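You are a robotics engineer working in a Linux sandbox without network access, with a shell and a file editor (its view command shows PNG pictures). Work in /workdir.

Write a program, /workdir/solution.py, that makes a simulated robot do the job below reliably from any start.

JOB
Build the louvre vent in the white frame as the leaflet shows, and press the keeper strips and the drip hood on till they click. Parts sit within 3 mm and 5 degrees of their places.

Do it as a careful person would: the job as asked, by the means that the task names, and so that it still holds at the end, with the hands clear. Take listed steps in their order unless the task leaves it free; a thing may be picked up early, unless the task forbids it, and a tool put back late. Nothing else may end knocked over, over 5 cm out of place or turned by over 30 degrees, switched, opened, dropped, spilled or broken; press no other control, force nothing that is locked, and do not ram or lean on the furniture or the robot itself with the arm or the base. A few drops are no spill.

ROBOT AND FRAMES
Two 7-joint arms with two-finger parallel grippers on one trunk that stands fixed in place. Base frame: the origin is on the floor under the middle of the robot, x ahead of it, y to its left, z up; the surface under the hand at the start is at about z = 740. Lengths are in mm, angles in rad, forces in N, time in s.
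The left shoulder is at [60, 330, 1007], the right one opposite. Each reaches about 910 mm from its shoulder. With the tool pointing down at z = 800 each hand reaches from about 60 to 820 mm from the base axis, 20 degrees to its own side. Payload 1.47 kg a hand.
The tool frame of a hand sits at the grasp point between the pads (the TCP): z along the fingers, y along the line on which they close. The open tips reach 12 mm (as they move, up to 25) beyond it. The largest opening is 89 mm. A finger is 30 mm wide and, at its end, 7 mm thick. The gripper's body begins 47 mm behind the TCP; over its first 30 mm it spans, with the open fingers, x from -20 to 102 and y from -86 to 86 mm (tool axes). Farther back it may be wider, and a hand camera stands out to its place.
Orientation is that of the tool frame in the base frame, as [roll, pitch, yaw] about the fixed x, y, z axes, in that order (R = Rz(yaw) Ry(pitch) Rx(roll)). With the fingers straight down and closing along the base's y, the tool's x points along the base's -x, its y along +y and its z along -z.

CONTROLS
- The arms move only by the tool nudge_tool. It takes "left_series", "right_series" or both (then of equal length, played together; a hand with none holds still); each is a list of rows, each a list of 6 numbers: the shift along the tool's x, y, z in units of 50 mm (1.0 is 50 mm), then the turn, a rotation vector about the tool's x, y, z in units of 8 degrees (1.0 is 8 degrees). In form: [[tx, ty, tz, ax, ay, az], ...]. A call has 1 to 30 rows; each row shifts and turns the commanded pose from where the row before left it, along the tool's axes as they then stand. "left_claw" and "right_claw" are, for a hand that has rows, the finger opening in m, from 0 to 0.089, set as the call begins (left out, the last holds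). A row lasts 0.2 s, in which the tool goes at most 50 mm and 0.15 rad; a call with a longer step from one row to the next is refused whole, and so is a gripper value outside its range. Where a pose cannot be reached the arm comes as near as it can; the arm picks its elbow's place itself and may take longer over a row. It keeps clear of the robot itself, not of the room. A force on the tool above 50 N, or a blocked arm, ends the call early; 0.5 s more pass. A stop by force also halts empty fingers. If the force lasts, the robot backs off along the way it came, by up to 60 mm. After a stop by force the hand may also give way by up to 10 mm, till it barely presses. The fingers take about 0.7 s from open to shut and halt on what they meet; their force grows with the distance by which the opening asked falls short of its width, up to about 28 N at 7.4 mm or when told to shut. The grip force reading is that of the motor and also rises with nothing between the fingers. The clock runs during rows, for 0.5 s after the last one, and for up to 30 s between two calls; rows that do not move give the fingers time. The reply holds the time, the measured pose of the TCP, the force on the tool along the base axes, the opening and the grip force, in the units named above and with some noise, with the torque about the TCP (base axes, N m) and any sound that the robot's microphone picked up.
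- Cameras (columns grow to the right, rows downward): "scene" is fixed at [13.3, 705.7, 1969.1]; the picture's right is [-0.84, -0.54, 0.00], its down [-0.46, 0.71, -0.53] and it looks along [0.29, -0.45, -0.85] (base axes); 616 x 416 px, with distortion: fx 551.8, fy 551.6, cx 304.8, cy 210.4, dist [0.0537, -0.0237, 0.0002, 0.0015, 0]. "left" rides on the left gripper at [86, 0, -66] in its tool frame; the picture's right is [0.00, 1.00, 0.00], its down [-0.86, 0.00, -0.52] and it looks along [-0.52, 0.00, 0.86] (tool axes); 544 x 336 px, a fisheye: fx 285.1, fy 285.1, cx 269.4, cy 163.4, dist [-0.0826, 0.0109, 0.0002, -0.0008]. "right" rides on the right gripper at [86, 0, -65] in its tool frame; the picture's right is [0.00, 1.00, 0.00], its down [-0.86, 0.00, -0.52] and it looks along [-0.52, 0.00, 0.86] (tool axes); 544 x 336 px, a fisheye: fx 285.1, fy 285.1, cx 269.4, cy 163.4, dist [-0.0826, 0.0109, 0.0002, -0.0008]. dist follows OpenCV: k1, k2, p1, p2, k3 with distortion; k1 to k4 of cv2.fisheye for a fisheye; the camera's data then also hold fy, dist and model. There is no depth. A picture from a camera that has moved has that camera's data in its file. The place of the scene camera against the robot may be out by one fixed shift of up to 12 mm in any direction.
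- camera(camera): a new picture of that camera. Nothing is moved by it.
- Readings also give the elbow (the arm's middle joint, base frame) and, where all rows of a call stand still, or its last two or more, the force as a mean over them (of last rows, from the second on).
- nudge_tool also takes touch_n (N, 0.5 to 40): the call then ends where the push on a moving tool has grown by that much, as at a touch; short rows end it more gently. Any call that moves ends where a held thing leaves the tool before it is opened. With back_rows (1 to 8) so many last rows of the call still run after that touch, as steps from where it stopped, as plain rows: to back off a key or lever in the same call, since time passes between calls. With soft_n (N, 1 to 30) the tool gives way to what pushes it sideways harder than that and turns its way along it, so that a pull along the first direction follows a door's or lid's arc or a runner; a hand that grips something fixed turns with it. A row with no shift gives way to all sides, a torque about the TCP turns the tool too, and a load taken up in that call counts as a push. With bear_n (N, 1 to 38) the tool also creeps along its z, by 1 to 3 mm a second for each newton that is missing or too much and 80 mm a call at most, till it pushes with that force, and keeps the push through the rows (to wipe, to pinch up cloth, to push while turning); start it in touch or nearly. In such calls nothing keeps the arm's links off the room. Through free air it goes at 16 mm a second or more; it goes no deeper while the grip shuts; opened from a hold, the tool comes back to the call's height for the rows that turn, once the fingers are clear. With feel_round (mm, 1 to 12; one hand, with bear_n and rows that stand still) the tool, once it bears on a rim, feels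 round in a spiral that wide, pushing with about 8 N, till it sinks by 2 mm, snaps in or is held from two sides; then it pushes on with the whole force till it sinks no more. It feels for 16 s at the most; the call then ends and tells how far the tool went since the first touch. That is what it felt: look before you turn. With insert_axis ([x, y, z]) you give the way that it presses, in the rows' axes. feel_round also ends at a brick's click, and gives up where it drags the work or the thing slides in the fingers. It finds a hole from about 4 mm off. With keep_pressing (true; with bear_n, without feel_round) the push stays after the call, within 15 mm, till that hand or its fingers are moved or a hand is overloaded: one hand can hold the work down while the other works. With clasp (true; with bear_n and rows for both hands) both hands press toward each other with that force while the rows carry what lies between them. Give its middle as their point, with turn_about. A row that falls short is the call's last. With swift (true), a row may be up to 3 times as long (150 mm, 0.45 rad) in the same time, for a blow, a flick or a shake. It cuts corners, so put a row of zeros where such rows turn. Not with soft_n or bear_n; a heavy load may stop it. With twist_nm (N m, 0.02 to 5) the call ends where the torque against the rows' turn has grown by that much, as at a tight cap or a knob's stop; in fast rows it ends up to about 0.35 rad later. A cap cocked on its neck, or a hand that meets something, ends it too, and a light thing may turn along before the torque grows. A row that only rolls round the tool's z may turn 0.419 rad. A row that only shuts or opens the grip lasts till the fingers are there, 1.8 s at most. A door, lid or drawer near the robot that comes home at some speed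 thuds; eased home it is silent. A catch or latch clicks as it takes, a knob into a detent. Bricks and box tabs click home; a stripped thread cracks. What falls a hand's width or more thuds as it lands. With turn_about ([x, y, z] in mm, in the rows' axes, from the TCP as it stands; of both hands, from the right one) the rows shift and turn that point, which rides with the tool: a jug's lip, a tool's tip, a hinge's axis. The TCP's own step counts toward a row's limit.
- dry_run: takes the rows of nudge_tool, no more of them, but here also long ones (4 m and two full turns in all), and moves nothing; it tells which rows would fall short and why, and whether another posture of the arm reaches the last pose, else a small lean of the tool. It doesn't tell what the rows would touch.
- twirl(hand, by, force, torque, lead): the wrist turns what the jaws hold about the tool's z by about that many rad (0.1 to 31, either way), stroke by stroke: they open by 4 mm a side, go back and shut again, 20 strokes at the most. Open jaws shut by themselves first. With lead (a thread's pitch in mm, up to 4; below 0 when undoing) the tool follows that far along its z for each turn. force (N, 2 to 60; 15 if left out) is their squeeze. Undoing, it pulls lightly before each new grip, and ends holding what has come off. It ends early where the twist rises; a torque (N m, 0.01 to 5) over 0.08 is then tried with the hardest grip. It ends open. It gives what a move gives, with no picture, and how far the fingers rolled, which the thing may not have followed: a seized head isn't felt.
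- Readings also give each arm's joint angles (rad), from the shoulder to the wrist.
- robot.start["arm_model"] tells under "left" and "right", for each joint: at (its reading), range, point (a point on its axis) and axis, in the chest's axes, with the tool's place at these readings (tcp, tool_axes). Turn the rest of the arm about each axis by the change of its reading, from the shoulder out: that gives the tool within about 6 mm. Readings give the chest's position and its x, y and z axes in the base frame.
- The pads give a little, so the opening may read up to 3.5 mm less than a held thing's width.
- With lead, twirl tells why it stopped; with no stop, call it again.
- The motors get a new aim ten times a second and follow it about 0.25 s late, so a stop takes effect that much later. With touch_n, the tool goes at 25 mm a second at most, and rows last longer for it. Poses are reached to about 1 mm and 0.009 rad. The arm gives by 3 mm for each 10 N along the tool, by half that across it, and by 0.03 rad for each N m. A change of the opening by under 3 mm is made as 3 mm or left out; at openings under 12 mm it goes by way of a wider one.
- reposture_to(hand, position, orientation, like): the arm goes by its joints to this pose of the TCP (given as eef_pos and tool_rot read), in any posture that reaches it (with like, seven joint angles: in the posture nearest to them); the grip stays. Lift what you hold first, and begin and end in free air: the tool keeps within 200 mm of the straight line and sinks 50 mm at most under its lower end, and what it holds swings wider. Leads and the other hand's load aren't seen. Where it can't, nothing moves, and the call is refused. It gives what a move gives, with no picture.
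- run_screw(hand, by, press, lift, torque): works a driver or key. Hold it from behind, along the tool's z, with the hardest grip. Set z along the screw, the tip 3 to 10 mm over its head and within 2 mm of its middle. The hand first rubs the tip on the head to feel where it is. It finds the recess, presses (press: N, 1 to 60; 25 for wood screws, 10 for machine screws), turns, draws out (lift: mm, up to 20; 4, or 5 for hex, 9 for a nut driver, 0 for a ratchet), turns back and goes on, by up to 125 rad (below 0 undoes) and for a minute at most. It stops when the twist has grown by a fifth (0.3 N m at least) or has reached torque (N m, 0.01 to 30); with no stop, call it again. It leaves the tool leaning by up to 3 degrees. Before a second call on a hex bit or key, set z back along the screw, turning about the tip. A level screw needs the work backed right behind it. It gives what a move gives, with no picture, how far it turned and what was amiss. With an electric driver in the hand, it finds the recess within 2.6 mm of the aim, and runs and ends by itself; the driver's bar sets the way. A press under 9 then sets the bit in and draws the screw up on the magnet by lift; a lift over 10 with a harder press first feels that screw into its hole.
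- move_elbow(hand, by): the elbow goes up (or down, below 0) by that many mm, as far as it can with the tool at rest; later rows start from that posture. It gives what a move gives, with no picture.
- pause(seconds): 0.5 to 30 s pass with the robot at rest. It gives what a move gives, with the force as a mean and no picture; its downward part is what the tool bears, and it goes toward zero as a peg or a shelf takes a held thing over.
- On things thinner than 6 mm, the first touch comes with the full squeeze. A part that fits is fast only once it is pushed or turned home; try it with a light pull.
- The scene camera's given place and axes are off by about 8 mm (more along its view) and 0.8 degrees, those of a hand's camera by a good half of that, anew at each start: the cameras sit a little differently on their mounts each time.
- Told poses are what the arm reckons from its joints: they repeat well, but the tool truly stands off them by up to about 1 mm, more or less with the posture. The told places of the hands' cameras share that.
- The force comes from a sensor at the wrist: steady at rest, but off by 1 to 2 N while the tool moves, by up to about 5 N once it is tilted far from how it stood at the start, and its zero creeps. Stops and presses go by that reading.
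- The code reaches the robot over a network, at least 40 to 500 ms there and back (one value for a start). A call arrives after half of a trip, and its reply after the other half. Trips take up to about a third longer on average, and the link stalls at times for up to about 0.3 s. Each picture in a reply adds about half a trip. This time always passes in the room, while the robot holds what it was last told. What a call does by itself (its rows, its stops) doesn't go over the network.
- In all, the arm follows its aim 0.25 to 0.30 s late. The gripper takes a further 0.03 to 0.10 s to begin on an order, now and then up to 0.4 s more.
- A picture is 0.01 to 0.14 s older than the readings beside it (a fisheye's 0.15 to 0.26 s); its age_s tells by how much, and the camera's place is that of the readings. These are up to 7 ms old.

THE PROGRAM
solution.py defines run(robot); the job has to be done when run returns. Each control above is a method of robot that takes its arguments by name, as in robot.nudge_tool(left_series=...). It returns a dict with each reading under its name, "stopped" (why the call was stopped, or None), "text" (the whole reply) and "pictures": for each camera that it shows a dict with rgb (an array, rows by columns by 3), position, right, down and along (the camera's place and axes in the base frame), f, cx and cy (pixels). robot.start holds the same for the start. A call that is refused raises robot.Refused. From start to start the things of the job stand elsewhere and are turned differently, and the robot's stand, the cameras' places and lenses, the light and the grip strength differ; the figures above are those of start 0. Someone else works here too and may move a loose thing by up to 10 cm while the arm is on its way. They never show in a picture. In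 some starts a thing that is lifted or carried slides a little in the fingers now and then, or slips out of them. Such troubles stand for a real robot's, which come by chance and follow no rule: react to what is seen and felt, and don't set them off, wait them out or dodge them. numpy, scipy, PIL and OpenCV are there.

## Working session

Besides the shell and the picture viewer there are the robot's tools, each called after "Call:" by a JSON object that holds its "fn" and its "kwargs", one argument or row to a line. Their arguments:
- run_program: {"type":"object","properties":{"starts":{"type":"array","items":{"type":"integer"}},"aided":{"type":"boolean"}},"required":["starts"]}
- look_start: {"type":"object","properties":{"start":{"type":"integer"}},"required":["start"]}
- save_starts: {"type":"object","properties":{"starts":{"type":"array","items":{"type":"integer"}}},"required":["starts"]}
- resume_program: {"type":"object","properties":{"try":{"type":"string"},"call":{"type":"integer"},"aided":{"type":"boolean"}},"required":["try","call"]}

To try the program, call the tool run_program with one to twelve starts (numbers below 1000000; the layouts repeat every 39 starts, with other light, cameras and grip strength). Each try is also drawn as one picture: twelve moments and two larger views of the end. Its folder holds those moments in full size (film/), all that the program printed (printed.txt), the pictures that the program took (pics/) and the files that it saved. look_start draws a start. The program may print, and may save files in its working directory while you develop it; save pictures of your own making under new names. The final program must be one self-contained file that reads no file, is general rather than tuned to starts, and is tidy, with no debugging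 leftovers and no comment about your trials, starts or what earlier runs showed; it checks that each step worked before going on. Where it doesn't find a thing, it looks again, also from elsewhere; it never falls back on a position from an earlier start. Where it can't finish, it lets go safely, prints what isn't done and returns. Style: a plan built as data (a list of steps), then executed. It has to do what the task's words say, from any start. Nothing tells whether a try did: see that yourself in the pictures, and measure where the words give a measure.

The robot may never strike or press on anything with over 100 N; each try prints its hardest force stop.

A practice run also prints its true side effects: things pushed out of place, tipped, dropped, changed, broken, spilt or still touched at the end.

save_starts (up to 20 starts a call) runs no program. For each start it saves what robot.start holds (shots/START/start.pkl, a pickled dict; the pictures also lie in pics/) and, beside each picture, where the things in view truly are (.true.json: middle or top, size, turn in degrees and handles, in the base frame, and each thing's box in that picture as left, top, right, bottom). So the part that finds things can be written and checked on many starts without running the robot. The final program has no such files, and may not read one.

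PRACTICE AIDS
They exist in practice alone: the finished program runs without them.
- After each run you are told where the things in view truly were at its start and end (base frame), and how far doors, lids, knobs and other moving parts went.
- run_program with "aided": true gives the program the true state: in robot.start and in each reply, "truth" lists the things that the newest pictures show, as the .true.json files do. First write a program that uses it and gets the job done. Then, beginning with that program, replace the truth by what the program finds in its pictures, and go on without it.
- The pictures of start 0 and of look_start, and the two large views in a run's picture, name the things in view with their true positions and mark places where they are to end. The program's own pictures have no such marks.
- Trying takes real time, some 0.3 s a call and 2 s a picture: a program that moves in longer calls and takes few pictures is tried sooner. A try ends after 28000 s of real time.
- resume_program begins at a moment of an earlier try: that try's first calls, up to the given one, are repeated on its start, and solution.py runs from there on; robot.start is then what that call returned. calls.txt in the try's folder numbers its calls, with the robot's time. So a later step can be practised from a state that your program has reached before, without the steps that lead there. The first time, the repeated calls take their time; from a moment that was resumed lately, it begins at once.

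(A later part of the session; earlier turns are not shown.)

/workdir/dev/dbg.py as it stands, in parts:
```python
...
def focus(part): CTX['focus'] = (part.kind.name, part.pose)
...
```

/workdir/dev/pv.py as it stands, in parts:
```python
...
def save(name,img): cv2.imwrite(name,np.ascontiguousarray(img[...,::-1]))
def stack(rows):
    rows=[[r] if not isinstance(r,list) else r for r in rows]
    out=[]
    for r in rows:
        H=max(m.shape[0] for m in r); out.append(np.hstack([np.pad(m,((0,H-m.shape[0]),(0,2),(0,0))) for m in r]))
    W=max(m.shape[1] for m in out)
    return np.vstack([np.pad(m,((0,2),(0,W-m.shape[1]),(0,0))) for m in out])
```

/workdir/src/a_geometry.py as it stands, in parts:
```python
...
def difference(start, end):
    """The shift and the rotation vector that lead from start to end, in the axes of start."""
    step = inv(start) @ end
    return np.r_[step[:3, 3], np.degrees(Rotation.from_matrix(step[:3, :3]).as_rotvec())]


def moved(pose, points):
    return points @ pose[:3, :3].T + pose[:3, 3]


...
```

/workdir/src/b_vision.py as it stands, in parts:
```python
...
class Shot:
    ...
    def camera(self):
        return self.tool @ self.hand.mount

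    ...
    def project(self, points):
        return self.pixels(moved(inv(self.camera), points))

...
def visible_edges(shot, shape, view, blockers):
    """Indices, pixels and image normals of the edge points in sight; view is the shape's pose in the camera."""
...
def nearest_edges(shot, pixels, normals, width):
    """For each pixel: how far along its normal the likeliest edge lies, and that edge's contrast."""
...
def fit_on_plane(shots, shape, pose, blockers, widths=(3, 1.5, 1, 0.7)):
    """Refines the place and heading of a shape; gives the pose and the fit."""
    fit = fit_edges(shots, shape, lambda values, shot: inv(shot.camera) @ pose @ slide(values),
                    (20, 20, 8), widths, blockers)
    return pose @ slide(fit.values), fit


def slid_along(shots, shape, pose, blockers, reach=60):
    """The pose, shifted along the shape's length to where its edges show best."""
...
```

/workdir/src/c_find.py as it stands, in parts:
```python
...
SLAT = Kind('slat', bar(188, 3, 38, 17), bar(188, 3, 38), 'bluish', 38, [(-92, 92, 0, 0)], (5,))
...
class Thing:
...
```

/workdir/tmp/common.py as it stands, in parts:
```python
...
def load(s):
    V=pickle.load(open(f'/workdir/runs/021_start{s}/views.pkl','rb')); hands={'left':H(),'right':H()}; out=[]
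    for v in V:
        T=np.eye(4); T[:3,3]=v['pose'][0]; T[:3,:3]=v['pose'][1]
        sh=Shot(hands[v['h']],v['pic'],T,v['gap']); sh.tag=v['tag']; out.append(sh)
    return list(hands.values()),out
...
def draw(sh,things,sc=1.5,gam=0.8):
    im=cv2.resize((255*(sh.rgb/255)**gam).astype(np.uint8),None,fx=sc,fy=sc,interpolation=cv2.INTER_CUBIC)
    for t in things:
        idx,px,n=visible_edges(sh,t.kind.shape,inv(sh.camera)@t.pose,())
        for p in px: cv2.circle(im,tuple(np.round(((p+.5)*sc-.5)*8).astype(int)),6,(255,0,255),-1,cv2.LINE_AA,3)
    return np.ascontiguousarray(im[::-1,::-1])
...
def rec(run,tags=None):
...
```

```bash
cd /workdir && ls runs | tail -5 && cat runs/024_start1/log.txt | cut -c1-190 | head -150; cat dev/pv.py; ls tmp
```

```text
021_start7
021_start9
022_start1
023_start8
024_start1
 15     other posture [ 0.19  0.08 -0.28  1.64 -0.07  1.68  2.79] [ 0.05  0.08 -0.12  1.65 -0.08  1.68  2.8 ]
 26 search frame 8 2.0s 0.41(561.0 140.2 740.0|2.5) 0.26(333.0 132.6 740.0|-177.3)
 64 calibrate (566.0 134.8 739.8|-0.0) sup 0.87 [ 4.71 -5.63 -2.54 -0.2   3.44 -4.91  3.68 -0.08 -0.22 -0.71 -0.14  1.96 -6.88 -0.43  0.02 -0.13]
 64 search leaflet 20 4.8s 0.73(747.0 53.9 739.8|-88.3) 0.25(677.4 372.8 739.8|96.1)
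 84 search screen 26 2.8s 0.79(520.0 -265.6 739.8|156.5) 0.18(534.2 -302.4 739.8|66.4)
 84 search comb 26 5.3s 0.56(531.5 -26.5 743.8|0.1) 0.52(531.5 -78.5 743.8|0.3) 0.18(531.4 -14.4 743.8|0.1)
 84 search keeper strip 26 1.6s 0.86(766.4 429.5 739.8|66.9) 0.81(659.2 408.4 739.8|96.2) 0.26(793.2 491.4 739.8|66.9)
 84 search drip hood 26 2.1s 0.73(745.9 -222.1 739.8|13.9) 0.40(749.6 -236.8 739.8|-166.1)
 84 search slat 26 3.0s 0.79(460.8 404.8 744.8|90.0) 0.78(551.0 404.9 744.8|89.9) 0.76(581.1 404.7 744.8|89.9) 0.76(521.0 404.9 744.8|90.0) 0.72(490.8 404.9 744.8|90.0) 0.69(430.6 404.8 744.
 84 == lay the insect screen into the frame t 135.7
 84  plan (520.0 -265.6 739.8|156.5) right grasp(0 0 31|lean 0 0|yaw 90)  0.1s
 88  confirm True [-0.09 -0.08  0.09] sup 0.79 442
 95  picked gap 4.0 grip 26.3
 98  measure load [ 0.27 -2.18 -9.69 -0.11  0.18  0.03] sup 0.72 359 frame [-0.28 -0.22 -0.02 -0.  ] sup 0.74 gap 4.0
104    at [-0.16  0.55 42.45] F [-0.1  0.1  0. ] M [-10. -20.   0.]
114    at [ 0.5   0.83 16.25] F [-0.5  0.1  1.8] M [230.  10.  20.]
114  lead_in -> 10.05040520856337 [ 0.5   0.83 16.25] F [ 0.6 -0.5  1.7]
118  measure load [ 0.28 -2.13 -9.57  0.33  0.57  0.02] sup 0.71 382 frame [-0.28 -0.23  0.17 -0.  ] sup 0.73 gap 4.0
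124    at [ 0.01 -0.39 41.92] F [-0.   0.2  0.2] M [-20.  -0. -10.]
127    at [ 0.51 -1.45  0.13] F [ 0.7 -2.  -0.3] M [-140.   -0.   10.]
127  lead_in -> None [ 0.51 -1.45  0.13] F [-0.6  1.8 -0.5]
134 == stand a comb along the left wall t 234.0
134  plan (531.5 -26.5 743.8|0.1) left grasp(0 0 54|lean 0 -0|yaw -0)  0.5s
137  confirm True [ 0.03  0.72 -0.14] sup 0.73 321
144  picked gap 12.0 grip 27.7
147  measure load [ 1.06  0.35  0.84  0.06 -1.14  0.23] sup 0.78 44 frame [0.18 0.17 0.51 0.06] sup 0.95 gap 12.0
153    at [-0.35  0.74 43.05] F [ 1.1 -0.2  0.6] M [10. 30.  0.]
156    at [ 0.41  0.74 22.35] F [ 2.8 -0.2  0. ] M [ -10. -110.   30.]
159    at [0.82 0.48 0.95] F [0.6 0.1 1.6] M [  50. -200.   30.]
159  lead_in -> None [0.82 0.48 0.95] F [1.1 0.  1.2]
166 == stand a comb along the right wall t 287.2
166  plan (531.5 -78.5 743.8|0.3) right grasp(0 0 54|lean 0 -0|yaw -0)  0.5s
171  confirm True [-0.68 -0.36 -0.32] sup 0.73 322
178  picked gap 12.0 grip 28.1
181  measure load [ 0.58 -0.12  0.81 -0.01  0.11 -0.04] sup 0.72 50 frame [-0.02  0.17  0.16 -0.03] sup 0.87 gap 12.0
187    at [-0.03  0.23 42.08] F [0.2 0.3 0.1] M [-50.  20.   0.]
190    at [ 0.07 -0.34 21.88] F [ 0.6 -1.6  0. ] M [-110.   50.   50.]
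197    at [ 0.42 -0.8   0.88] F [-1.7 -2.9  2.8] M [-110.  -20.   20.]
197  lead_in -> None [ 0.42 -0.8   0.88] F [-1.5 -3.4  2.6]
204 == slide slat 1 into its slots t 349.6
204  plan (460.8 404.8 744.8|90.0) left grasp(0 0 43|lean -0 -0|yaw 180)  0.6s
207  confirm True [0.5  0.13 0.13] sup 0.66 106
208     other posture [-0.13 -0.1  -0.06  2.39 -0.01  0.85 -1.75] [-0.   -0.1  -0.18  2.39 -0.02  0.85 -1.74]
214  picked gap 2.9 grip 25.3
218  measure load [0.23 0.   0.54 0.   0.11 0.  ] sup 0.87 106 frame [ 0.3  -0.03  0.08  0.  ] sup 0.94 gap 2.9
226    at [-0.4  -0.08  0.64] F [ 0.   -0.28  0.05] M [50. 14. -2.]
226  lead_in -> None [-0.4  -0.08  0.64] F [ 1.6 -1.6  0. ]
233 == slide slat 2 into its slots t 398.2
233  plan (551.0 404.9 744.8|89.9) left grasp(0 0 43|lean 0 -0|yaw -0)  0.6s
236  confirm True [-0.49 -0.9   0.01] sup 0.73 106
243  picked gap 2.9 grip 25.4
247  measure load [-0.37  0.    0.64  0.    0.11  0.  ] sup 0.94 106 frame [-0.36 -0.29  0.56 -0.11] sup 0.87 gap 2.9
260    at [0.47 0.52 7.84] F [-0.3   0.4   0.57] M [ 30. -49.  34.]
260  lead_in -> None [0.47 0.52 7.84] F [ 1.6 -1.4  0.6]
267 == slide slat 3 into its slots t 452.6
267  plan (581.1 404.7 744.8|89.9) left grasp(0 0 43|lean -0 -0|yaw 180)  0.7s
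270  confirm True [-0.55  0.23 -0.33] sup 0.65 106
277  picked gap 2.9 grip 25.5
280  measure load [0.08 0.   0.64 0.   0.   0.  ] sup 0.87 106 frame [-0.37 -0.12  0.72  0.  ] sup 0.92 gap 2.9
286    at [-0.31 -0.05  0.47] F [-0.    0.14 -0.02] M [-10.   6.  -8.]
286  lead_in -> None [-0.31 -0.05  0.47] F [ 1.4 -1.6  0. ]
293 == slide slat 4 into its slots t 496.7
293  plan (521.0 404.9 744.8|90.0) left grasp(0 0 43|lean 0 -0|yaw -0)  0.7s
296  confirm True [ 1.52 -0.21  0.92] sup 0.80 106
297     other posture [-0.1   0.09 -0.07  2.17  0.01  0.88  1.42] [ 0.02  0.09 -0.19  2.17  0.02  0.88  1.41]
303  picked gap 2.9 grip 24.7
304     other posture [-0.1  -0.08  0.22  2.2  -0.41  0.77  0.47] [ 0.05 -0.08  0.07  2.2  -0.42  0.77  0.48]
307  measure load [ 0.12 -0.    0.14 -0.   -0.11  0.  ] sup 0.92 106 frame [-0.28 -0.09  0.6   0.07] sup 0.96 gap 2.9
320    at [0.15 0.55 7.57] F [ 0.    0.19 -0.25] M [-20.  14.   2.]
320  lead_in -> None [0.15 0.55 7.57] F [ 1.4 -1.9  0.3]
327 == slide slat 5 into its slots t 551.5
327  plan (490.8 404.9 744.8|90.0) left grasp(0 0 43|lean -0 -0|yaw 180)  0.5s
328     other posture [-1.09 -0.01  0.92  2.29  0.01  0.86 -0.18] [-0.82 -0.01  0.64  2.29  0.01  0.86 -0.18]
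330  confirm True [-0.6  -0.88 -0.16] sup 0.99 106
331     other posture [-1.23 -0.03  1.09  2.15  0.01  1.19 -0.98] [-0.76 -0.02  0.63  2.15 -0.01  1.2  -0.97]
338  picked gap 2.9 grip 25.0
342  measure load [-0.29  0.    0.14  0.    0.17  0.  ] sup 0.99 106 frame [-0.34  0.07  0.43 -0.04] sup 0.93 gap 2.9
348    at [0.28 0.37 1.04] F [-0.3  -0.14  0.02] M [-10. -44.  -7.]
348  lead_in -> None [0.28 0.37 1.04] F [ 1.4 -1.8  0.6]
355 == slide slat 6 into its slots t 597.5
355  plan (430.6 404.8 744.8|90.0) left grasp(0 0 43|lean 0 -0|yaw -0)  0.6s
359  confirm True [ 0.21 -0.94  0.11] sup 0.86 106
366  picked gap 2.9 grip 24.8
369  measure load [ 0.03 -0.    0.34 -0.   -0.    0.  ] sup 0.93 106 frame [ 0.2   0.08 -0.51  0.02] sup 0.90 gap 2.9
375    at [ 0.13 -0.32  0.17] F [ 0.1   0.16 -0.11] M [20. -6. -8.]
375  lead_in -> None [ 0.13 -0.32  0.17] F [ 1.6 -1.7  0.5]
382 == start the last slat in its slots by the near wall and let it slide home t 643.2
382  plan (611.5 404.5 744.8|90.2) left grasp(0 0 48|lean 0 -0|yaw -0)  0.5s
385  confirm True [1.69 0.12 0.53] sup 0.81 106
392  picked gap 2.9 grip 25.1
395  measure load [-0.29  0.    0.34  0.    0.    0.  ] sup 0.90 106 frame [-0.01  0.16  0.26  0.06] sup 0.91 gap 2.9
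401    at [-0.05  0.28  1.22] F [-0.   -0.22  0.03] M [-20.  16. -11.]
401  lead_in -> None [-0.05  0.28  1.22] F [ 1.  -1.6  0.5]
408 == press a keeper strip onto the left comb t 686.9
408  plan (766.4 429.5 739.8|66.9) left grasp(-2 0 31|lean -15 -0|yaw 180)  0.7s
411  confirm True [ 0.68 -0.69 -0.09] sup 0.90 173
418  picked gap 18.9 grip 27.9
421  measure load [ 1.29 -0.28 -2.31 -0.14  0.24 -0.06] sup 0.94 54 frame [-0.04  0.22  0.2  -0.03] sup 0.96 gap 18.9
434    at [-0.79  0.21  9.42] F [0.3 0.1 1.7] M [20. 30. -0.]
434  lead_in -> 30.014566275337465 [-0.79  0.21  9.42] F [-0.3  0.   1.9]
438  measure load [ 0.04 -0.6  -0.17 -0.3   1.39  0.14] sup 1.00 54 frame [-0.19  0.34  0.37  0.03] sup 0.93 gap 18.9
451    at [-0.18  0.7  11.13] F [0.2 0.2 1. ] M [0. 0. 0.]
451  lead_in -> 0.0 [-0.18  0.7  11.13] F [-0.4  0.2  1.3]
455  measure load [-0.2  -0.63  0.01 -0.32  1.73  0.19] sup 0.96 54 frame [-0.05  0.4   0.26  0.03] sup 0.94 gap 18.9
468    at [-0.65  0.52 10.97] F [0.  0.3 1.5] M [-20. -20. -10.]
468  lead_in -> -19.99248033128096 [-0.65  0.52 10.97] F [-0.1 -0.2  1.7]
472  measure load [ 0.21 -0.52 -0.81 -0.27  1.39  0.13] sup 0.96 52 frame [-0.1   0.43  0.27 -0.04] sup 0.95 gap 18.9
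485    at [-1.16  0.28 10.59] F [-0.   0.2  1.2] M [ 10. -30.  -0.]
485  lead_in -> -29.992299261872947 [-1.16  0.28 10.59] F [ 0.  -0.1  1.4]
489  measure load [ 0.21 -0.51 -0.79 -0.26  1.37  0.14] sup 0.92 52 frame [0.04 0.32 0.11 0.02] sup 0.97 gap 18.9
502    at [-0.94  0.5  10.39] F [-0.1  0.1  1.2] M [ 20. -60.  10.]
502  lead_in -> -60.00313171770039 [-0.94  0.5  10.39] F [ 0.1 -0.2  1.5]
506  measure load [ 0.05 -0.55 -0.54 -0.28  1.54  0.16] sup 1.00 54 frame [-0.01  0.31  0.19 -0.04] sup 0.94 gap 18.9
519    at [-0.77 -0.18 10.75] F [-0.   0.1  1. ] M [ 20. -50.  10.]
519  lead_in -> -49.983005710434185 [-0.77 -0.18 10.75] F [ 0.2 -0.3  1.3]
521    TROUBLE in build_in the keeper strip does not go in
526 == press a keeper strip onto the left comb t 854.1
526  plan (767.3 429.8 739.8|66.8) left grasp(-2 0 31|lean -15 -0|yaw 180)  0.7s
531  confirm True [ 0.49  0.39 -0.16] sup 0.92 173
538  picked gap 18.9 grip 28.0
541  measure load [ 1.7  -0.3  -3.08 -0.13  0.16 -0.02] sup 0.98 54 frame [ 0.08  0.5   0.16 -0.05] sup 0.93 gap 18.9
554    at [-0.29  0.2   9.81] F [-0.   0.3  1.5] M [  0. -30. -10.]
554  lead_in -> -30.000026589138553 [-0.29  0.2   9.81] F [ 0.4 -0.6  1.6]
558  measure load [ 1.68 -0.31 -3.22 -0.14  0.25 -0.03] sup 0.94 55 frame [-0.24  0.16  0.37 -0.08] sup 0.91 gap 18.9
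571    at [-0.96  0.72  8.86] F [-0.4  0.2  1.2] M [  0. -90.  10.]
571  lead_in -> -89.99984443730621 [-0.96  0.72  8.86] F [ 0.5 -0.6  1.8]
575  measure load [ 1.69 -0.3  -3.3  -0.14  0.28 -0.03] sup 0.95 55 frame [0.05 0.22 0.13 0.02] sup 0.93 gap 18.9
588    at [-0.24  0.93  9.21] F [-0.1  0.   1.3] M [ 20. -40.  10.]
588  lead_in -> -40.002664259905416 [-0.24  0.93  9.21] F [ 0.5 -0.4  1.8]
592  measure load [ 1.69 -0.3  -3.26 -0.14  0.25 -0.02] sup 0.93 55 frame [-0.1   0.22  0.25 -0.02] sup 0.95 gap 18.9
600    at [0.39 0.32 0.75] F [ 1.8  0.5 -0.4] M [ -10. -100.   10.]
601     heard: snap F [-0.8 -0.4  1.6]
601  lead_in -> None [ 0.79  0.56 -2.26] F [-0.8 -0.4  1.6]
605  press True z 0.0 F [-0.2  0.1  2.4]
608  press True z 0.0 F [-0.5  0.1  2.7]
611  press True z -0.2 F [-1.6  0.3  4.2]
617 == press a keeper strip onto the right comb t 995.5
617  plan (659.2 408.4 739.8|96.2) left grasp(0 0 28|lean 0 -0|yaw -0)  1.2s
620  confirm True [ 0.22 -0.79  0.17] sup 0.95 173
627  picked gap 18.9 grip 27.5
630  measure load [-0.04  0.33 -3.73  0.14  0.3   0.13] sup 1.00 35 frame [-0.03  0.78  0.04 -0.01] sup 0.82 gap 18.9
643    at [ 0.34 -0.57  8.78] F [-0.2  0.3  1.1] M [-10. -80.  10.]
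643  lead_in -> -80.00271334114953 [ 0.34 -0.57  8.78] F [ 0.5 -0.8  2.1]
647  measure load [-0.05  0.39 -3.64  0.17  0.34  0.08] sup 1.00 35 frame [-0.14  0.51 -0.07 -0.01] sup 0.78 gap 18.9
660    at [0.83 0.06 9.08] F [0.2 0.2 1.6] M [ 10. -20.  -0.]
660  lead_in -> -19.99642413698515 [0.83 0.06 9.08] F [ 0.8 -0.8  2.2]
664  measure load [-0.08  0.39 -3.55  0.17  0.38  0.08] sup 1.00 35 frame [-0.21  0.46  0.19 -0.01] sup 0.87 gap 18.9
677    at [1.4  0.31 8.5 ] F [ 0.5 -0.3  1.6] M [60. 30. -0.]
677  lead_in -> 30.023811669044946 [1.4  0.31 8.5 ] F [ 1.  -1.2  2.4]
681  measure load [-0.08  0.38 -3.54  0.17  0.38  0.08] sup 1.00 35 frame [-0.06  0.76 -0.01  0.02] sup 0.90 gap 18.9
def grid(img,o1,o2,s,step,d1=1,d2=1,gam=1.0):
    img=(255*(img/255.)**gam).astype(np.uint8).copy(); h,w=img.shape[:2]
    for k in range(-2000,2000,step):
        x=int(round((k-o1)*s*d1)); y=int(round((k-o2)*s*d2))
        if 0<=x<w: cv2.line(img,(x,0),(x,8),(255,255,0),1); cv2.putText(img,str(k),(x-10,20),0,0.35,(255,255,0),1)
        if 0<=y<h: cv2.line(img,(0,y),(8,y),(255,255,0),1); cv2.putText(img,str(k),(10,y+4),0,0.35,(255,255,0),1)
    for k in range(-2000,2000,step):
        for m in range(-2000,2000,step):
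            x=int(round((k-o1)*s*d1)); y=int(round((m-o2)*s*d2))
            if 0<=x<w and 0<=y<h: img[y,x]=(255,0,255)
    return img
def save(name,img): cv2.imwrite(name,np.ascontiguousarray(img[...,::-1]))
def stack(rows):
    rows=[[r] if not isinstance(r,list) else r for r in rows]
    out=[]
    for r in rows:
        H=max(m.shape[0] for m in r); out.append(np.hstack([np.pad(m,((0,H-m.shape[0]),(0,2),(0,0))) for m in r]))
    W=max(m.shape[1] for m in out)
    return np.vstack([np.pad(m,((0,2),(0,W-m.shape[1]),(0,0))) for m in out])
a.png
a.py
b.png
c.png
c1.py
c2.py
c3.py
cal.pkl
common.py
ed.py
f1.pkl
f2.pkl
f3.pkl
f4.pkl
h1.py
k.py
lay.pkl
lst.py
mklay.py
o1.txt
o2.txt
p1.py
p2.py
t1.py
t2.py
t3.py
t4.py
t5.py
t6.py
t7.py
v1.py
v2.py
v3.py
v4.py
v5.py
```

```bash
cd /workdir && export OMP_NUM_THREADS=1 OPENBLAS_NUM_THREADS=1 && cat > tmp/i1.py <<'E'
exec(open('/workdir/tmp/common.py').read())
S=rec(24,('inspect','look','pictures'))
S=[s for s in S if s.n>100]
print([(s.n,s.focus.kind.name) for s in S])
ims=[draw(s,[s.focus],1.25) for s in (S[0],S[2],S[3],S[4],S[9],S[10])]
save('/workdir/tmp/a.png',stack([ims[0:2],ims[2:4],ims[4:6]]))
E
python3 tmp/i1.py; ls runs/024_start1 runs/024_start1/film
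```

```text
[(134, 'screen'), (166, 'comb'), (204, 'comb'), (233, 'slat'), (267, 'slat'), (293, 'slat'), (327, 'slat'), (355, 'slat'), (382, 'slat'), (408, 'slat'), (617, 'keeper strip')]
runs/024_start1:
calls.txt
film
film.png
log.txt
pics
printed.txt
rec.pkl
solution.py

runs/024_start1/film:
00_0s.png
01_55s.png
02_94s.png
03_175s.png
04_269s.png
05_414s.png
06_570s.png
07_782s.png
08_962s.png
09_1184s.png
10_1384s.png
11_1673s.png
```

View /workdir/tmp/a.png

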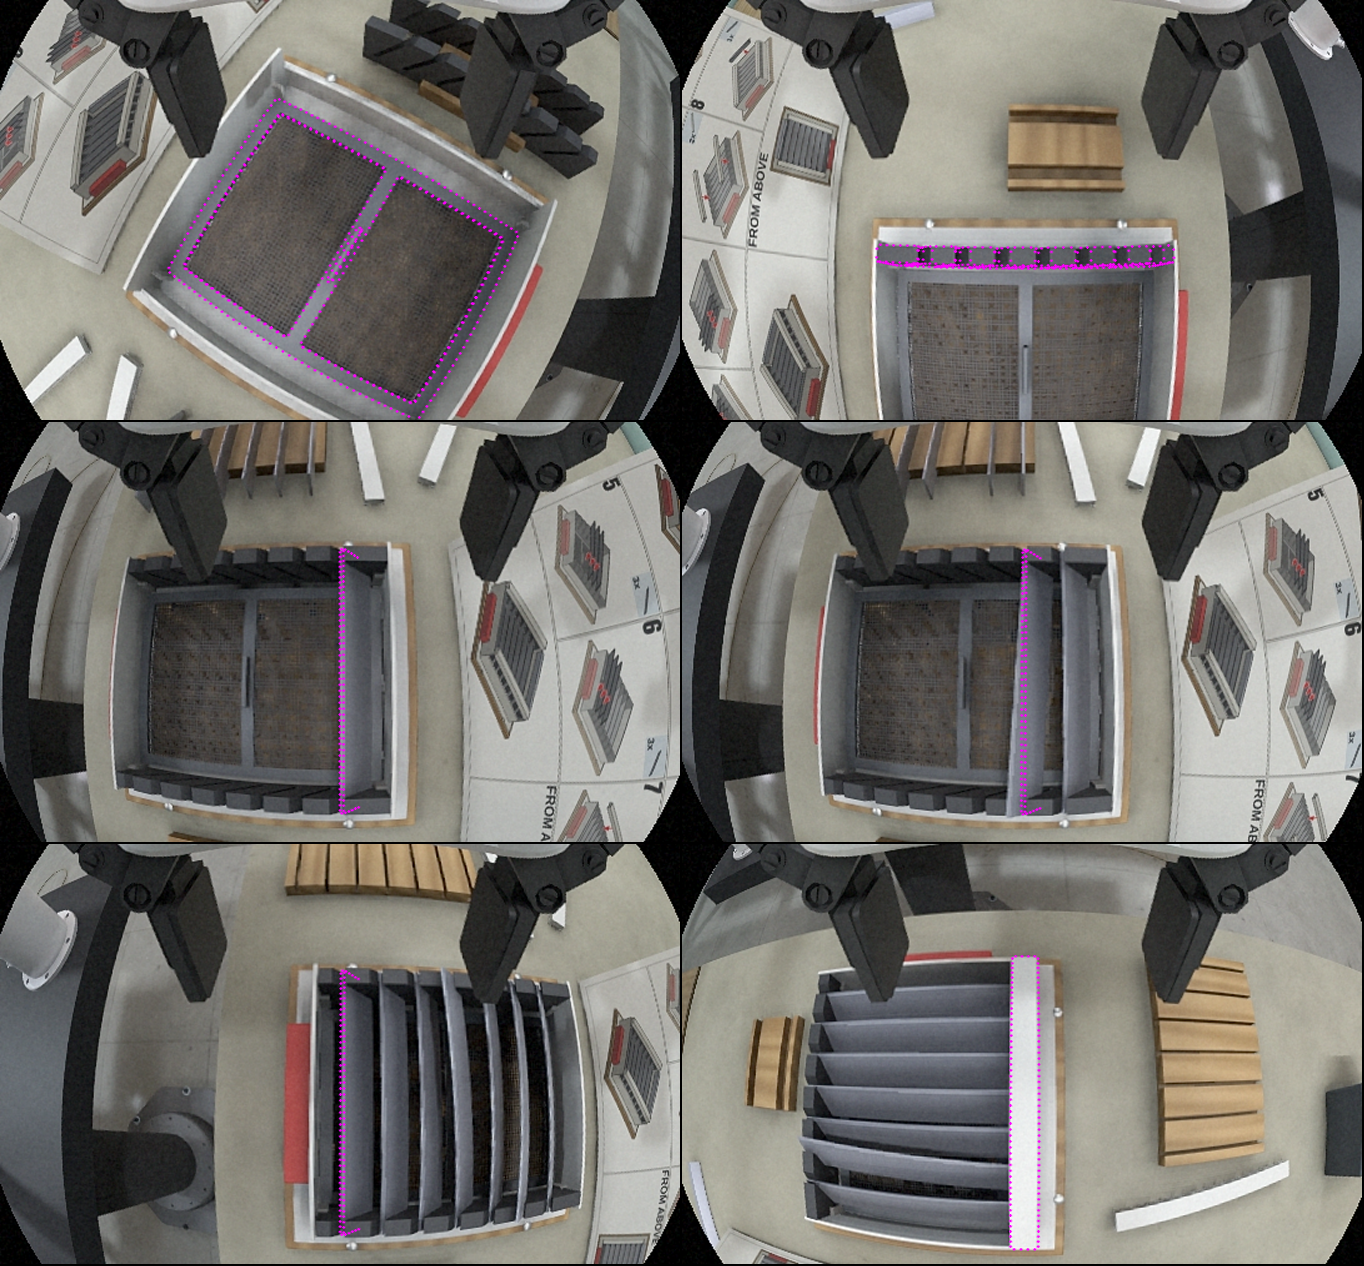

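```bash
cd /workdir && export OMP_NUM_THREADS=1 OPENBLAS_NUM_THREADS=1 && cat > tmp/i2.py <<'E'
exec(open('/workdir/tmp/common.py').read())
S=[s for s in rec(24,('look_over',)) if s.focus.kind is SLAT]
ims=[]
for s in S:
    others=[t for t in s.fixed+s.loose if norm(t.pose-s.focus.pose)>1e-6]
    pose,_=fit_on_plane([s],SLAT.shape,s.focus.pose,others,(5,3,1.5))
    pose,fit=fit_on_plane([s],SLAT.shape,slid_along([s],SLAT.shape,pose,others),others,(2,1,.7))
    idx,px,n=visible_edges(s,SLAT.shape,inv(s.camera)@pose,others)
    off,con=nearest_edges(s,px,n,1)
    P=SLAT.shape.points[idx]
    print(s.n,difference(s.focus.pose,pose)[[0,1,5]],fit.doubt, 'cam',moved(inv(pose),s.camera[:3,3]))
    for e in (1,-1):
        m=(P[:,0]*e>93.9)
        print('    ',e,m.sum(),(off*np.sign(n[:,0]))[m],con[m].round())
    ims.append(draw(s,[Thing(SLAT,pose)],1.25))
save('/workdir/tmp/a.png',stack([[ims[1],ims[3]],[ims[4],ims[6]]]))
E
python3 tmp/i2.py
```

```text
207 [0.5  0.13 0.13] [0.33 0.06 0.07] cam [ -0.65 -88.19 217.09]
     1 6 [-0.46 -0.44 -0.37 -0.39 -0.35  0.59] [45. 41. 37. 29. 13.  4.]
     -1 6 [ 0.55  0.47  0.52  0.61  0.43 -0.15] [28. 32. 31. 26. 18.  7.]
236 [-0.49 -0.9   0.01] [0.28 0.06 0.06] cam [  0.97 -87.41 216.78]
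     1 6 [0.06 0.31 0.29 0.16 0.14 0.11] [47. 47. 45. 42. 34. 23.]
     -1 6 [-0.74 -0.77 -0.89 -0.81 -0.92 -1.76] [25. 30. 29. 30. 21.  8.]
270 [-0.55  0.23 -0.33] [0.21 0.06 0.07] cam [  1.61 -88.38 217.01]
     1 6 [-0.19 -0.1  -0.09 -0.16 -0.11 -0.02] [47. 45. 45. 42. 31. 18.]
     -1 6 [ 0.23  0.22  0.07  0.07  0.28 -0.11] [36. 40. 37. 27. 10.  3.]
296 [ 1.52 -0.21  0.92] [0.24 0.07 0.07] cam [ -2.55 -87.85 216.78]
     1 6 [ 0.12  0.03  0.04 -0.05  0.19  1.1 ] [33. 34. 32. 26.  9.  5.]
     -1 6 [ 0.   -0.01 -0.14 -0.29 -0.07  0.49] [21. 24. 25. 21. 16.  6.]
330 [-0.6  -0.88 -0.16] [0.29 0.05 0.06] cam [  0.99 -87.41 216.59]
     1 6 [ 0.39  0.38  0.39  0.39  0.4  -0.05] [35. 33. 31. 29. 25. 17.]
     -1 6 [-0.62 -0.66 -0.69 -0.66 -0.77 -0.05] [22. 23. 22. 21. 11.  4.]
359 [ 0.21 -0.94  0.11] [0.24 0.05 0.06] cam [ -0.44 -87.98 217.49]
     1 6 [0.16 0.23 0.11 0.11 0.17 0.35] [33. 30. 26. 27. 21. 11.]
     -1 6 [-0.28 -0.27 -0.38 -0.33 -0.21 -1.77] [21. 23. 22. 18. 12.  6.]
385 [1.69 0.12 0.53] [0.23 0.06 0.06] cam [ -2.66 -88.37 221.81]
     1 6 [ 0.03  0.05 -0.02 -0.06  0.22  0.76] [36. 35. 29. 21.  8.  3.]
     -1 6 [ 0.    0.09  0.01 -0.08 -0.16  0.06] [24. 20. 21. 22. 17.  6.]
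```

View /workdir/tmp/a.png

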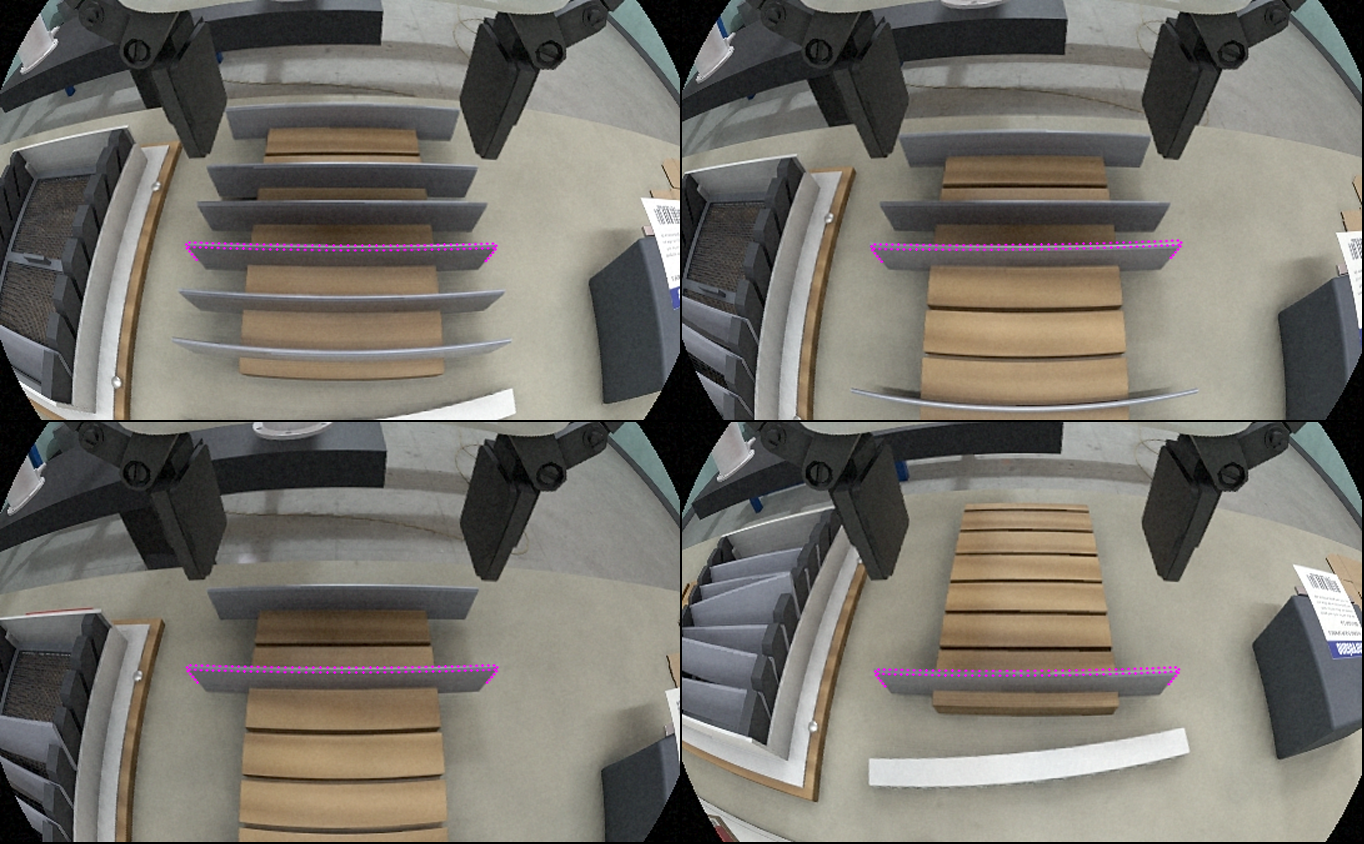

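```bash
cd /workdir && export OMP_NUM_THREADS=1 OPENBLAS_NUM_THREADS=1 && cat > tmp/i2.py <<'E'
exec(open('/workdir/tmp/common.py').read())
S=[s for s in rec(24,('look_over',)) if s.focus.kind is SLAT]
ims=[]
for s in S:
    others=[t for t in s.fixed+s.loose if norm(t.pose-s.focus.pose)>1e-6]
    pose,_=fit_on_plane([s],SLAT.shape,s.focus.pose,others,(5,3,1.5))
    pose,fit=fit_on_plane([s],SLAT.shape,slid_along([s],SLAT.shape,pose,others),others,(2,1,.7))
    p2,f2=fit_on_plane([s],SLAT.shape,s.focus.pose,others,(1.5,1,.7))
    print(s.n,difference(s.focus.pose,pose)[[0,1,5]],round(fit.support,2),difference(s.focus.pose,p2)[[0,1,5]],round(f2.support,2))
    im=draw(s,[Thing(SLAT,pose)],5); c=s.project(moved(pose,np.array([0,0,30.]))); cx,cy=int((544-c[0])*5),int((336-c[1])*5)
    ims.append(im[cy-70:cy+70,cx-680:cx+680])
save('/workdir/tmp/a.png',stack([ims[0],ims[1],ims[2],ims[3],ims[6]]))
E
python3 tmp/i2.py
```

```text
207 [0.5  0.13 0.13] 0.66 [0.51 0.13 0.13] 0.64
236 [-0.49 -0.9   0.01] 0.73 [-0.8  -0.46 -0.43] 0.74
270 [-0.55  0.23 -0.33] 0.65 [-0.55  0.22 -0.34] 0.65
296 [ 1.52 -0.21  0.92] 0.8 [-0.58 -0.88  0.04] 0.9
330 [-0.6  -0.88 -0.16] 0.99 [-0.58 -0.87 -0.16] 0.99
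359 [ 0.21 -0.94  0.11] 0.86 [ 0.18 -0.94  0.1 ] 0.85
385 [1.69 0.12 0.53] 0.81 [1.69 0.12 0.53] 0.81
```

View /workdir/tmp/a.png

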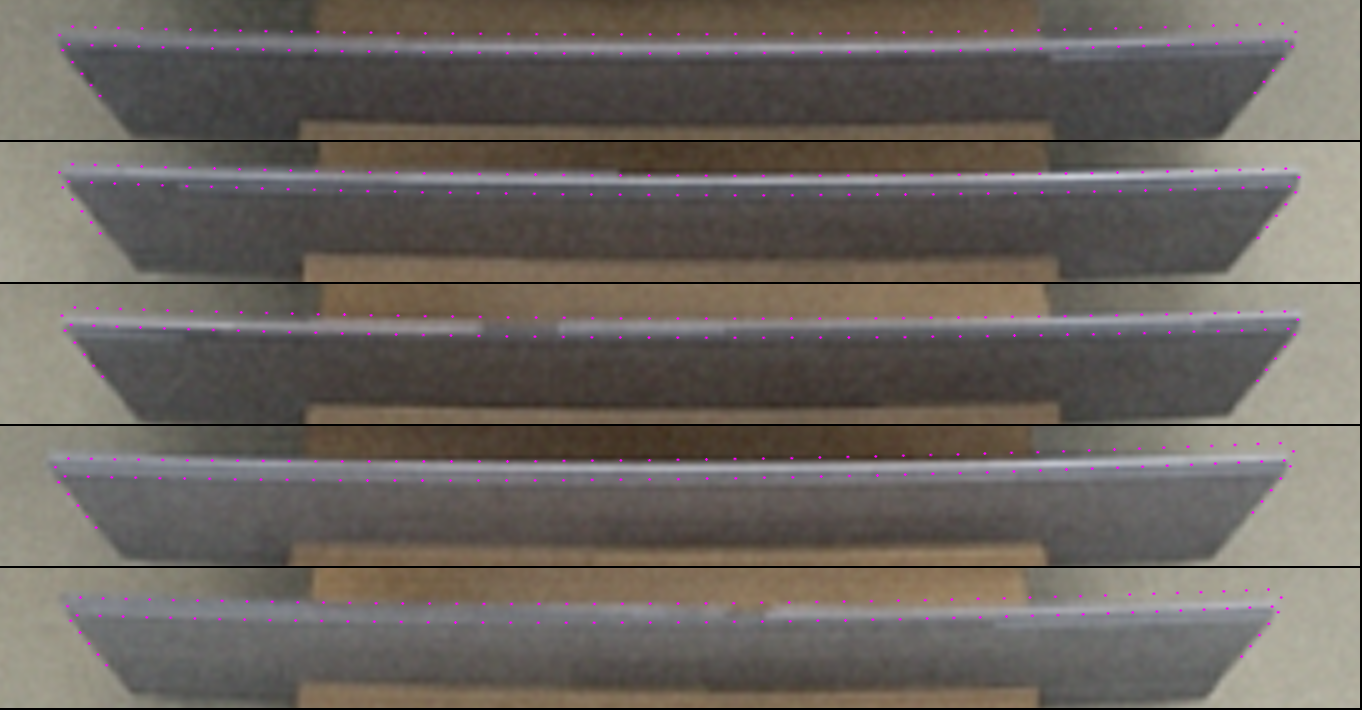

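```bash
cd /workdir && export OMP_NUM_THREADS=1 OPENBLAS_NUM_THREADS=1 && cat > tmp/i3.py <<'E'
exec(open('/workdir/tmp/common.py').read())
S=rec(24,('measure',))
print([(s.n,s.load.kind.name) for s in S])
ims=[draw(s,[Thing(s.load.kind,s.tool@s.load.pose)],1.25) for s in S if s.n in (98,147,218,421,630,541)]
save('/workdir/tmp/a.png',stack([ims[0:2],ims[2:4],ims[4:6]]))
E
python3 tmp/i3.py
```

```text
[(98, 'screen'), (118, 'screen'), (147, 'comb'), (181, 'comb'), (218, 'slat'), (247, 'slat'), (280, 'slat'), (307, 'slat'), (342, 'slat'), (369, 'slat'), (395, 'slat'), (421, 'keeper strip'), (438, 'keeper strip'), (455, 'keeper strip'), (472, 'keeper strip'), (489, 'keeper strip'), (506, 'keeper strip'), (541, 'keeper strip'), (558, 'keeper strip'), (575, 'keeper strip'), (592, 'keeper strip'), (630, 'keeper strip'), (647, 'keeper strip'), (664, 'keeper strip'), (681, 'keeper strip'), (698, 'keeper strip'), (715, 'keeper strip'), (750, 'keeper strip'), (767, 'keeper strip'), (784, 'keeper strip'), (801, 'keeper strip'), (818, 'keeper strip'), (835, 'keeper strip'), (870, 'keeper strip'), (887, 'keeper strip'), (904, 'keeper strip'), (921, 'keeper strip'), (938, 'keeper strip'), (955, 'keeper strip'), (990, 'keeper strip'), (1007, 'keeper strip'), (1024, 'keeper strip'), (1041, 'keeper strip'), (1058, 'keeper strip'), (1075, 'keeper strip')]
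```

View /workdir/tmp/a.png

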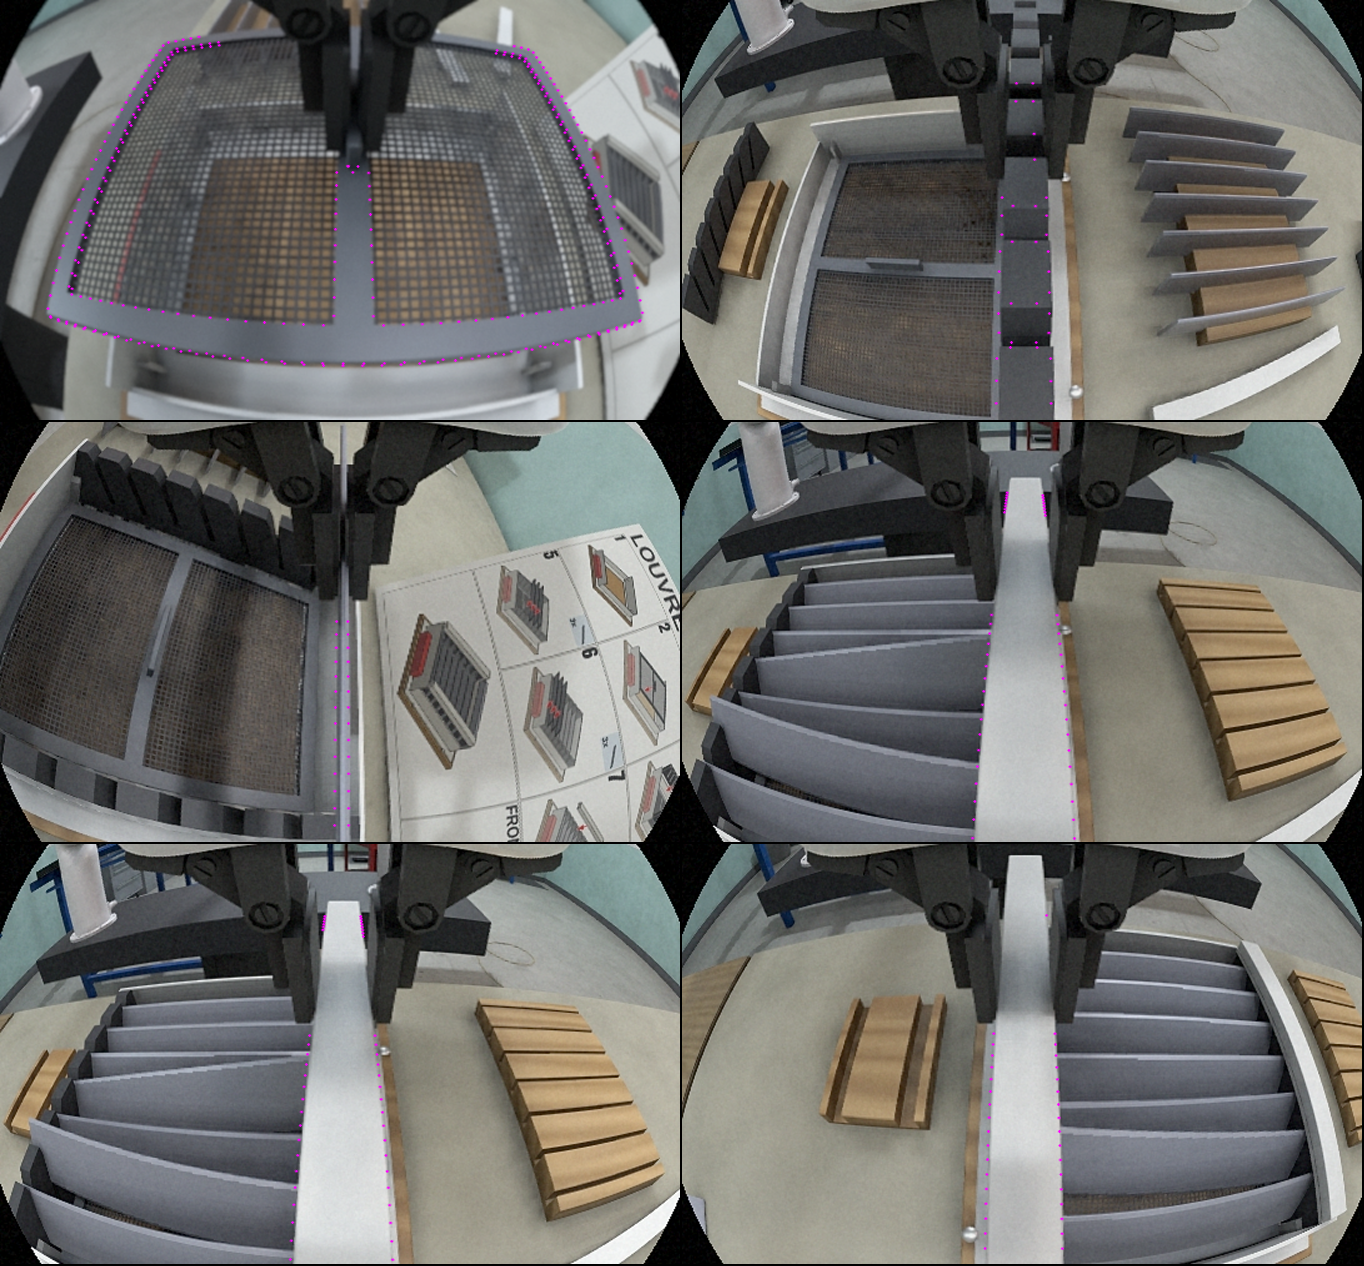

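```bash
cd /workdir && export OMP_NUM_THREADS=1 OPENBLAS_NUM_THREADS=1 && grep -h -m3 "measure load" runs/022_start1/log.txt runs/023_start8/log.txt | cut -c1-170; cat > tmp/i3.py <<'E'
exec(open('/workdir/tmp/common.py').read())
S=rec(24,('measure',))[:1]+rec(23,('measure',))[:1]
ims=[]
for s in S:
    im=draw(s,[],4,0.55); ims.append(im[150:800,760:1440])
save('/workdir/tmp/a.png',stack([ims]))
E
python3 tmp/i3.py; sed -n 86,100p runs/024_start1/calls.txt | cut -c1-220; cat runs/024_start1/printed.txt | head
```

```text
 84  measure load [ 0.32  0.03 -0.89 -0.06 -0.2   0.01] sup 0.69 357 frame [-0.2  -0.1   0.17  0.06] sup 0.72 gap 4.0
113  measure load [ 0.31 -0.31 -0.36 -0.56 -0.16 -0.09] sup 0.89 56 frame [-0.4  -0.41  0.55  0.05] sup 0.94 gap 12.0
145  measure load [-0.55  0.29  0.63  0.12 -0.07 -0.05] sup 0.77 88 frame [ 0.55 -0.14 -0.04 -0.03] sup 0.94 gap 12.0
86 158.9 s reposture_to
87 160.1 s pause
88 160.3 s camera
89 163.2 s reposture_to
90 164.7 s nudge_tool
91 166.0 s pause
92 170.7 s nudge_tool
93 171.8 s nudge_tool
94 173.3 s nudge_tool
95 174.8 s nudge_tool
96 177.2 s reposture_to
97 178.5 s pause
98 178.8 s camera
99 180.5 s nudge_tool
100 181.6 s nudge_tool
Stopped: the keeper strip does not go in. Not done: press a keeper strip onto the right comb; press the drip hood onto the far wallTraceback (most recent call last):
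  File "/workdir/tmp/i3.py", line 2, in <module>
    S=rec(24,('measure',))[:1]+rec(23,('measure',))[:1]
                               ~~~^^^^^^^^^^^^^^^^^
  File "<string>", line 50, in rec
IndexError: list index out of range
```

View /workdir/tmp/a.png

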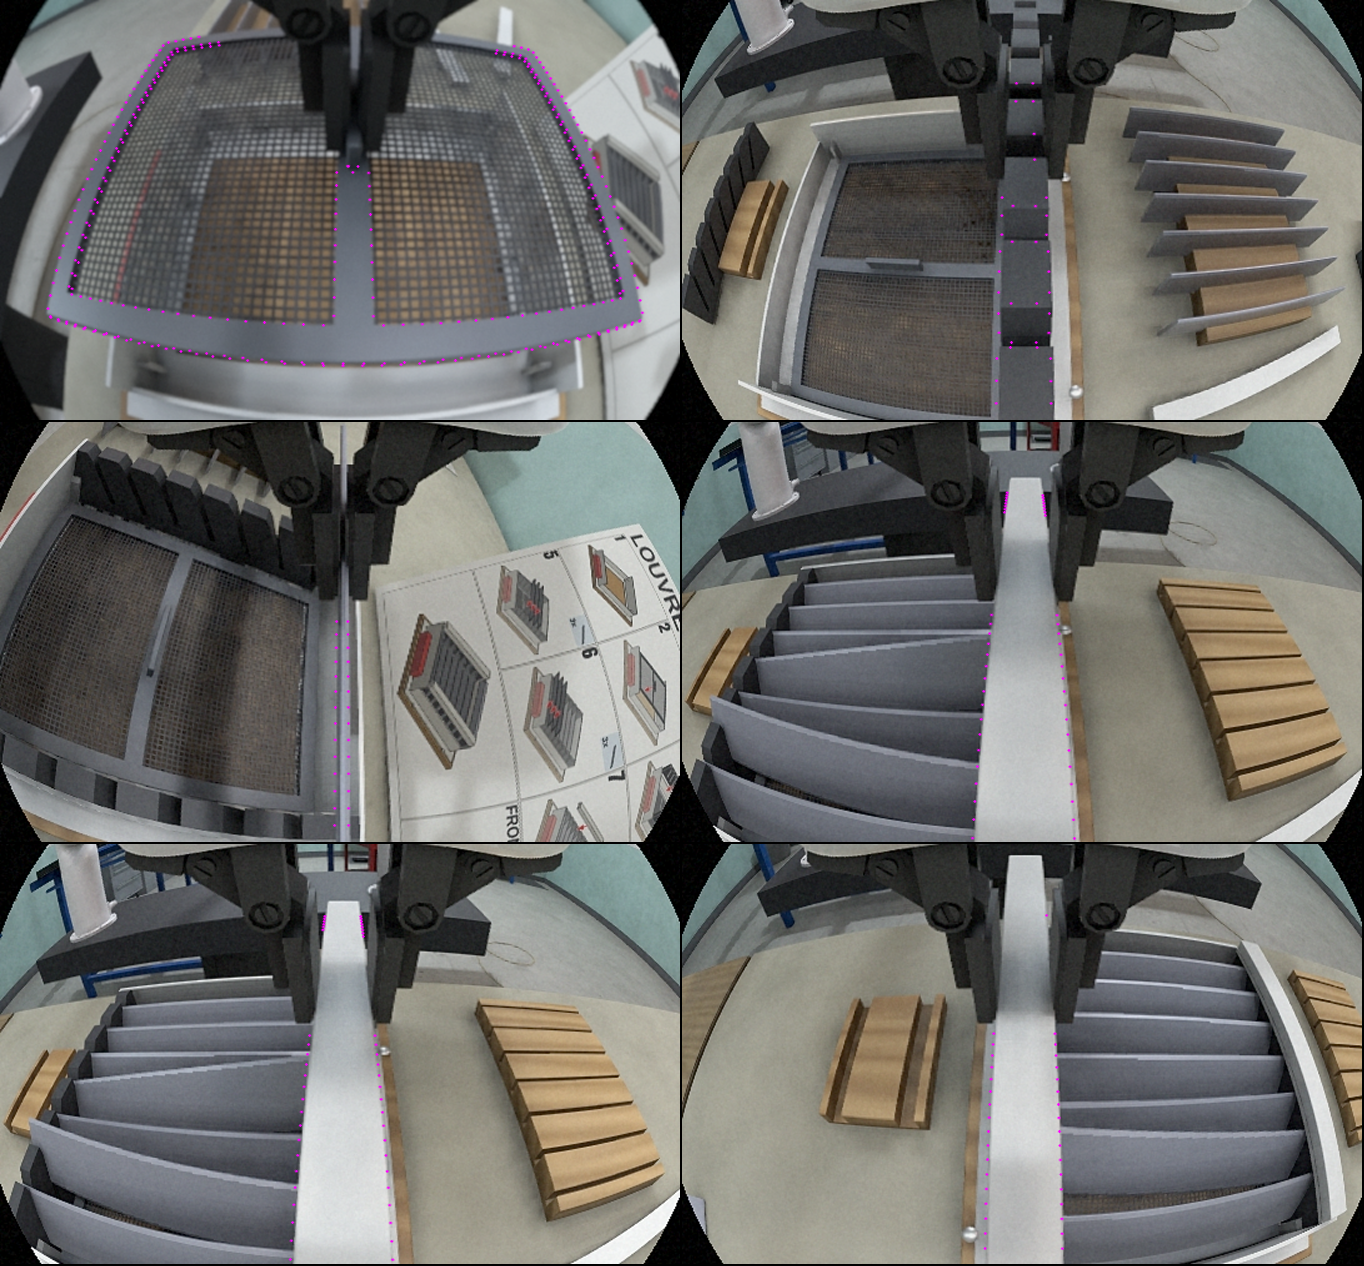

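```bash
cd /workdir && export OMP_NUM_THREADS=1 OPENBLAS_NUM_THREADS=1 && cat > tmp/i3.py <<'E'
exec(open('/workdir/tmp/common.py').read())
S=rec(24,('measure',))[:1]+rec(22,('measure',))[:1]
ims=[]
for s in S:
    im=draw(s,[],3,0.55); ims.append(im[150:560,650:1050])
save('/workdir/tmp/a.png',stack([ims]))
E
python3 tmp/i3.py
```

```text
(no output)
```

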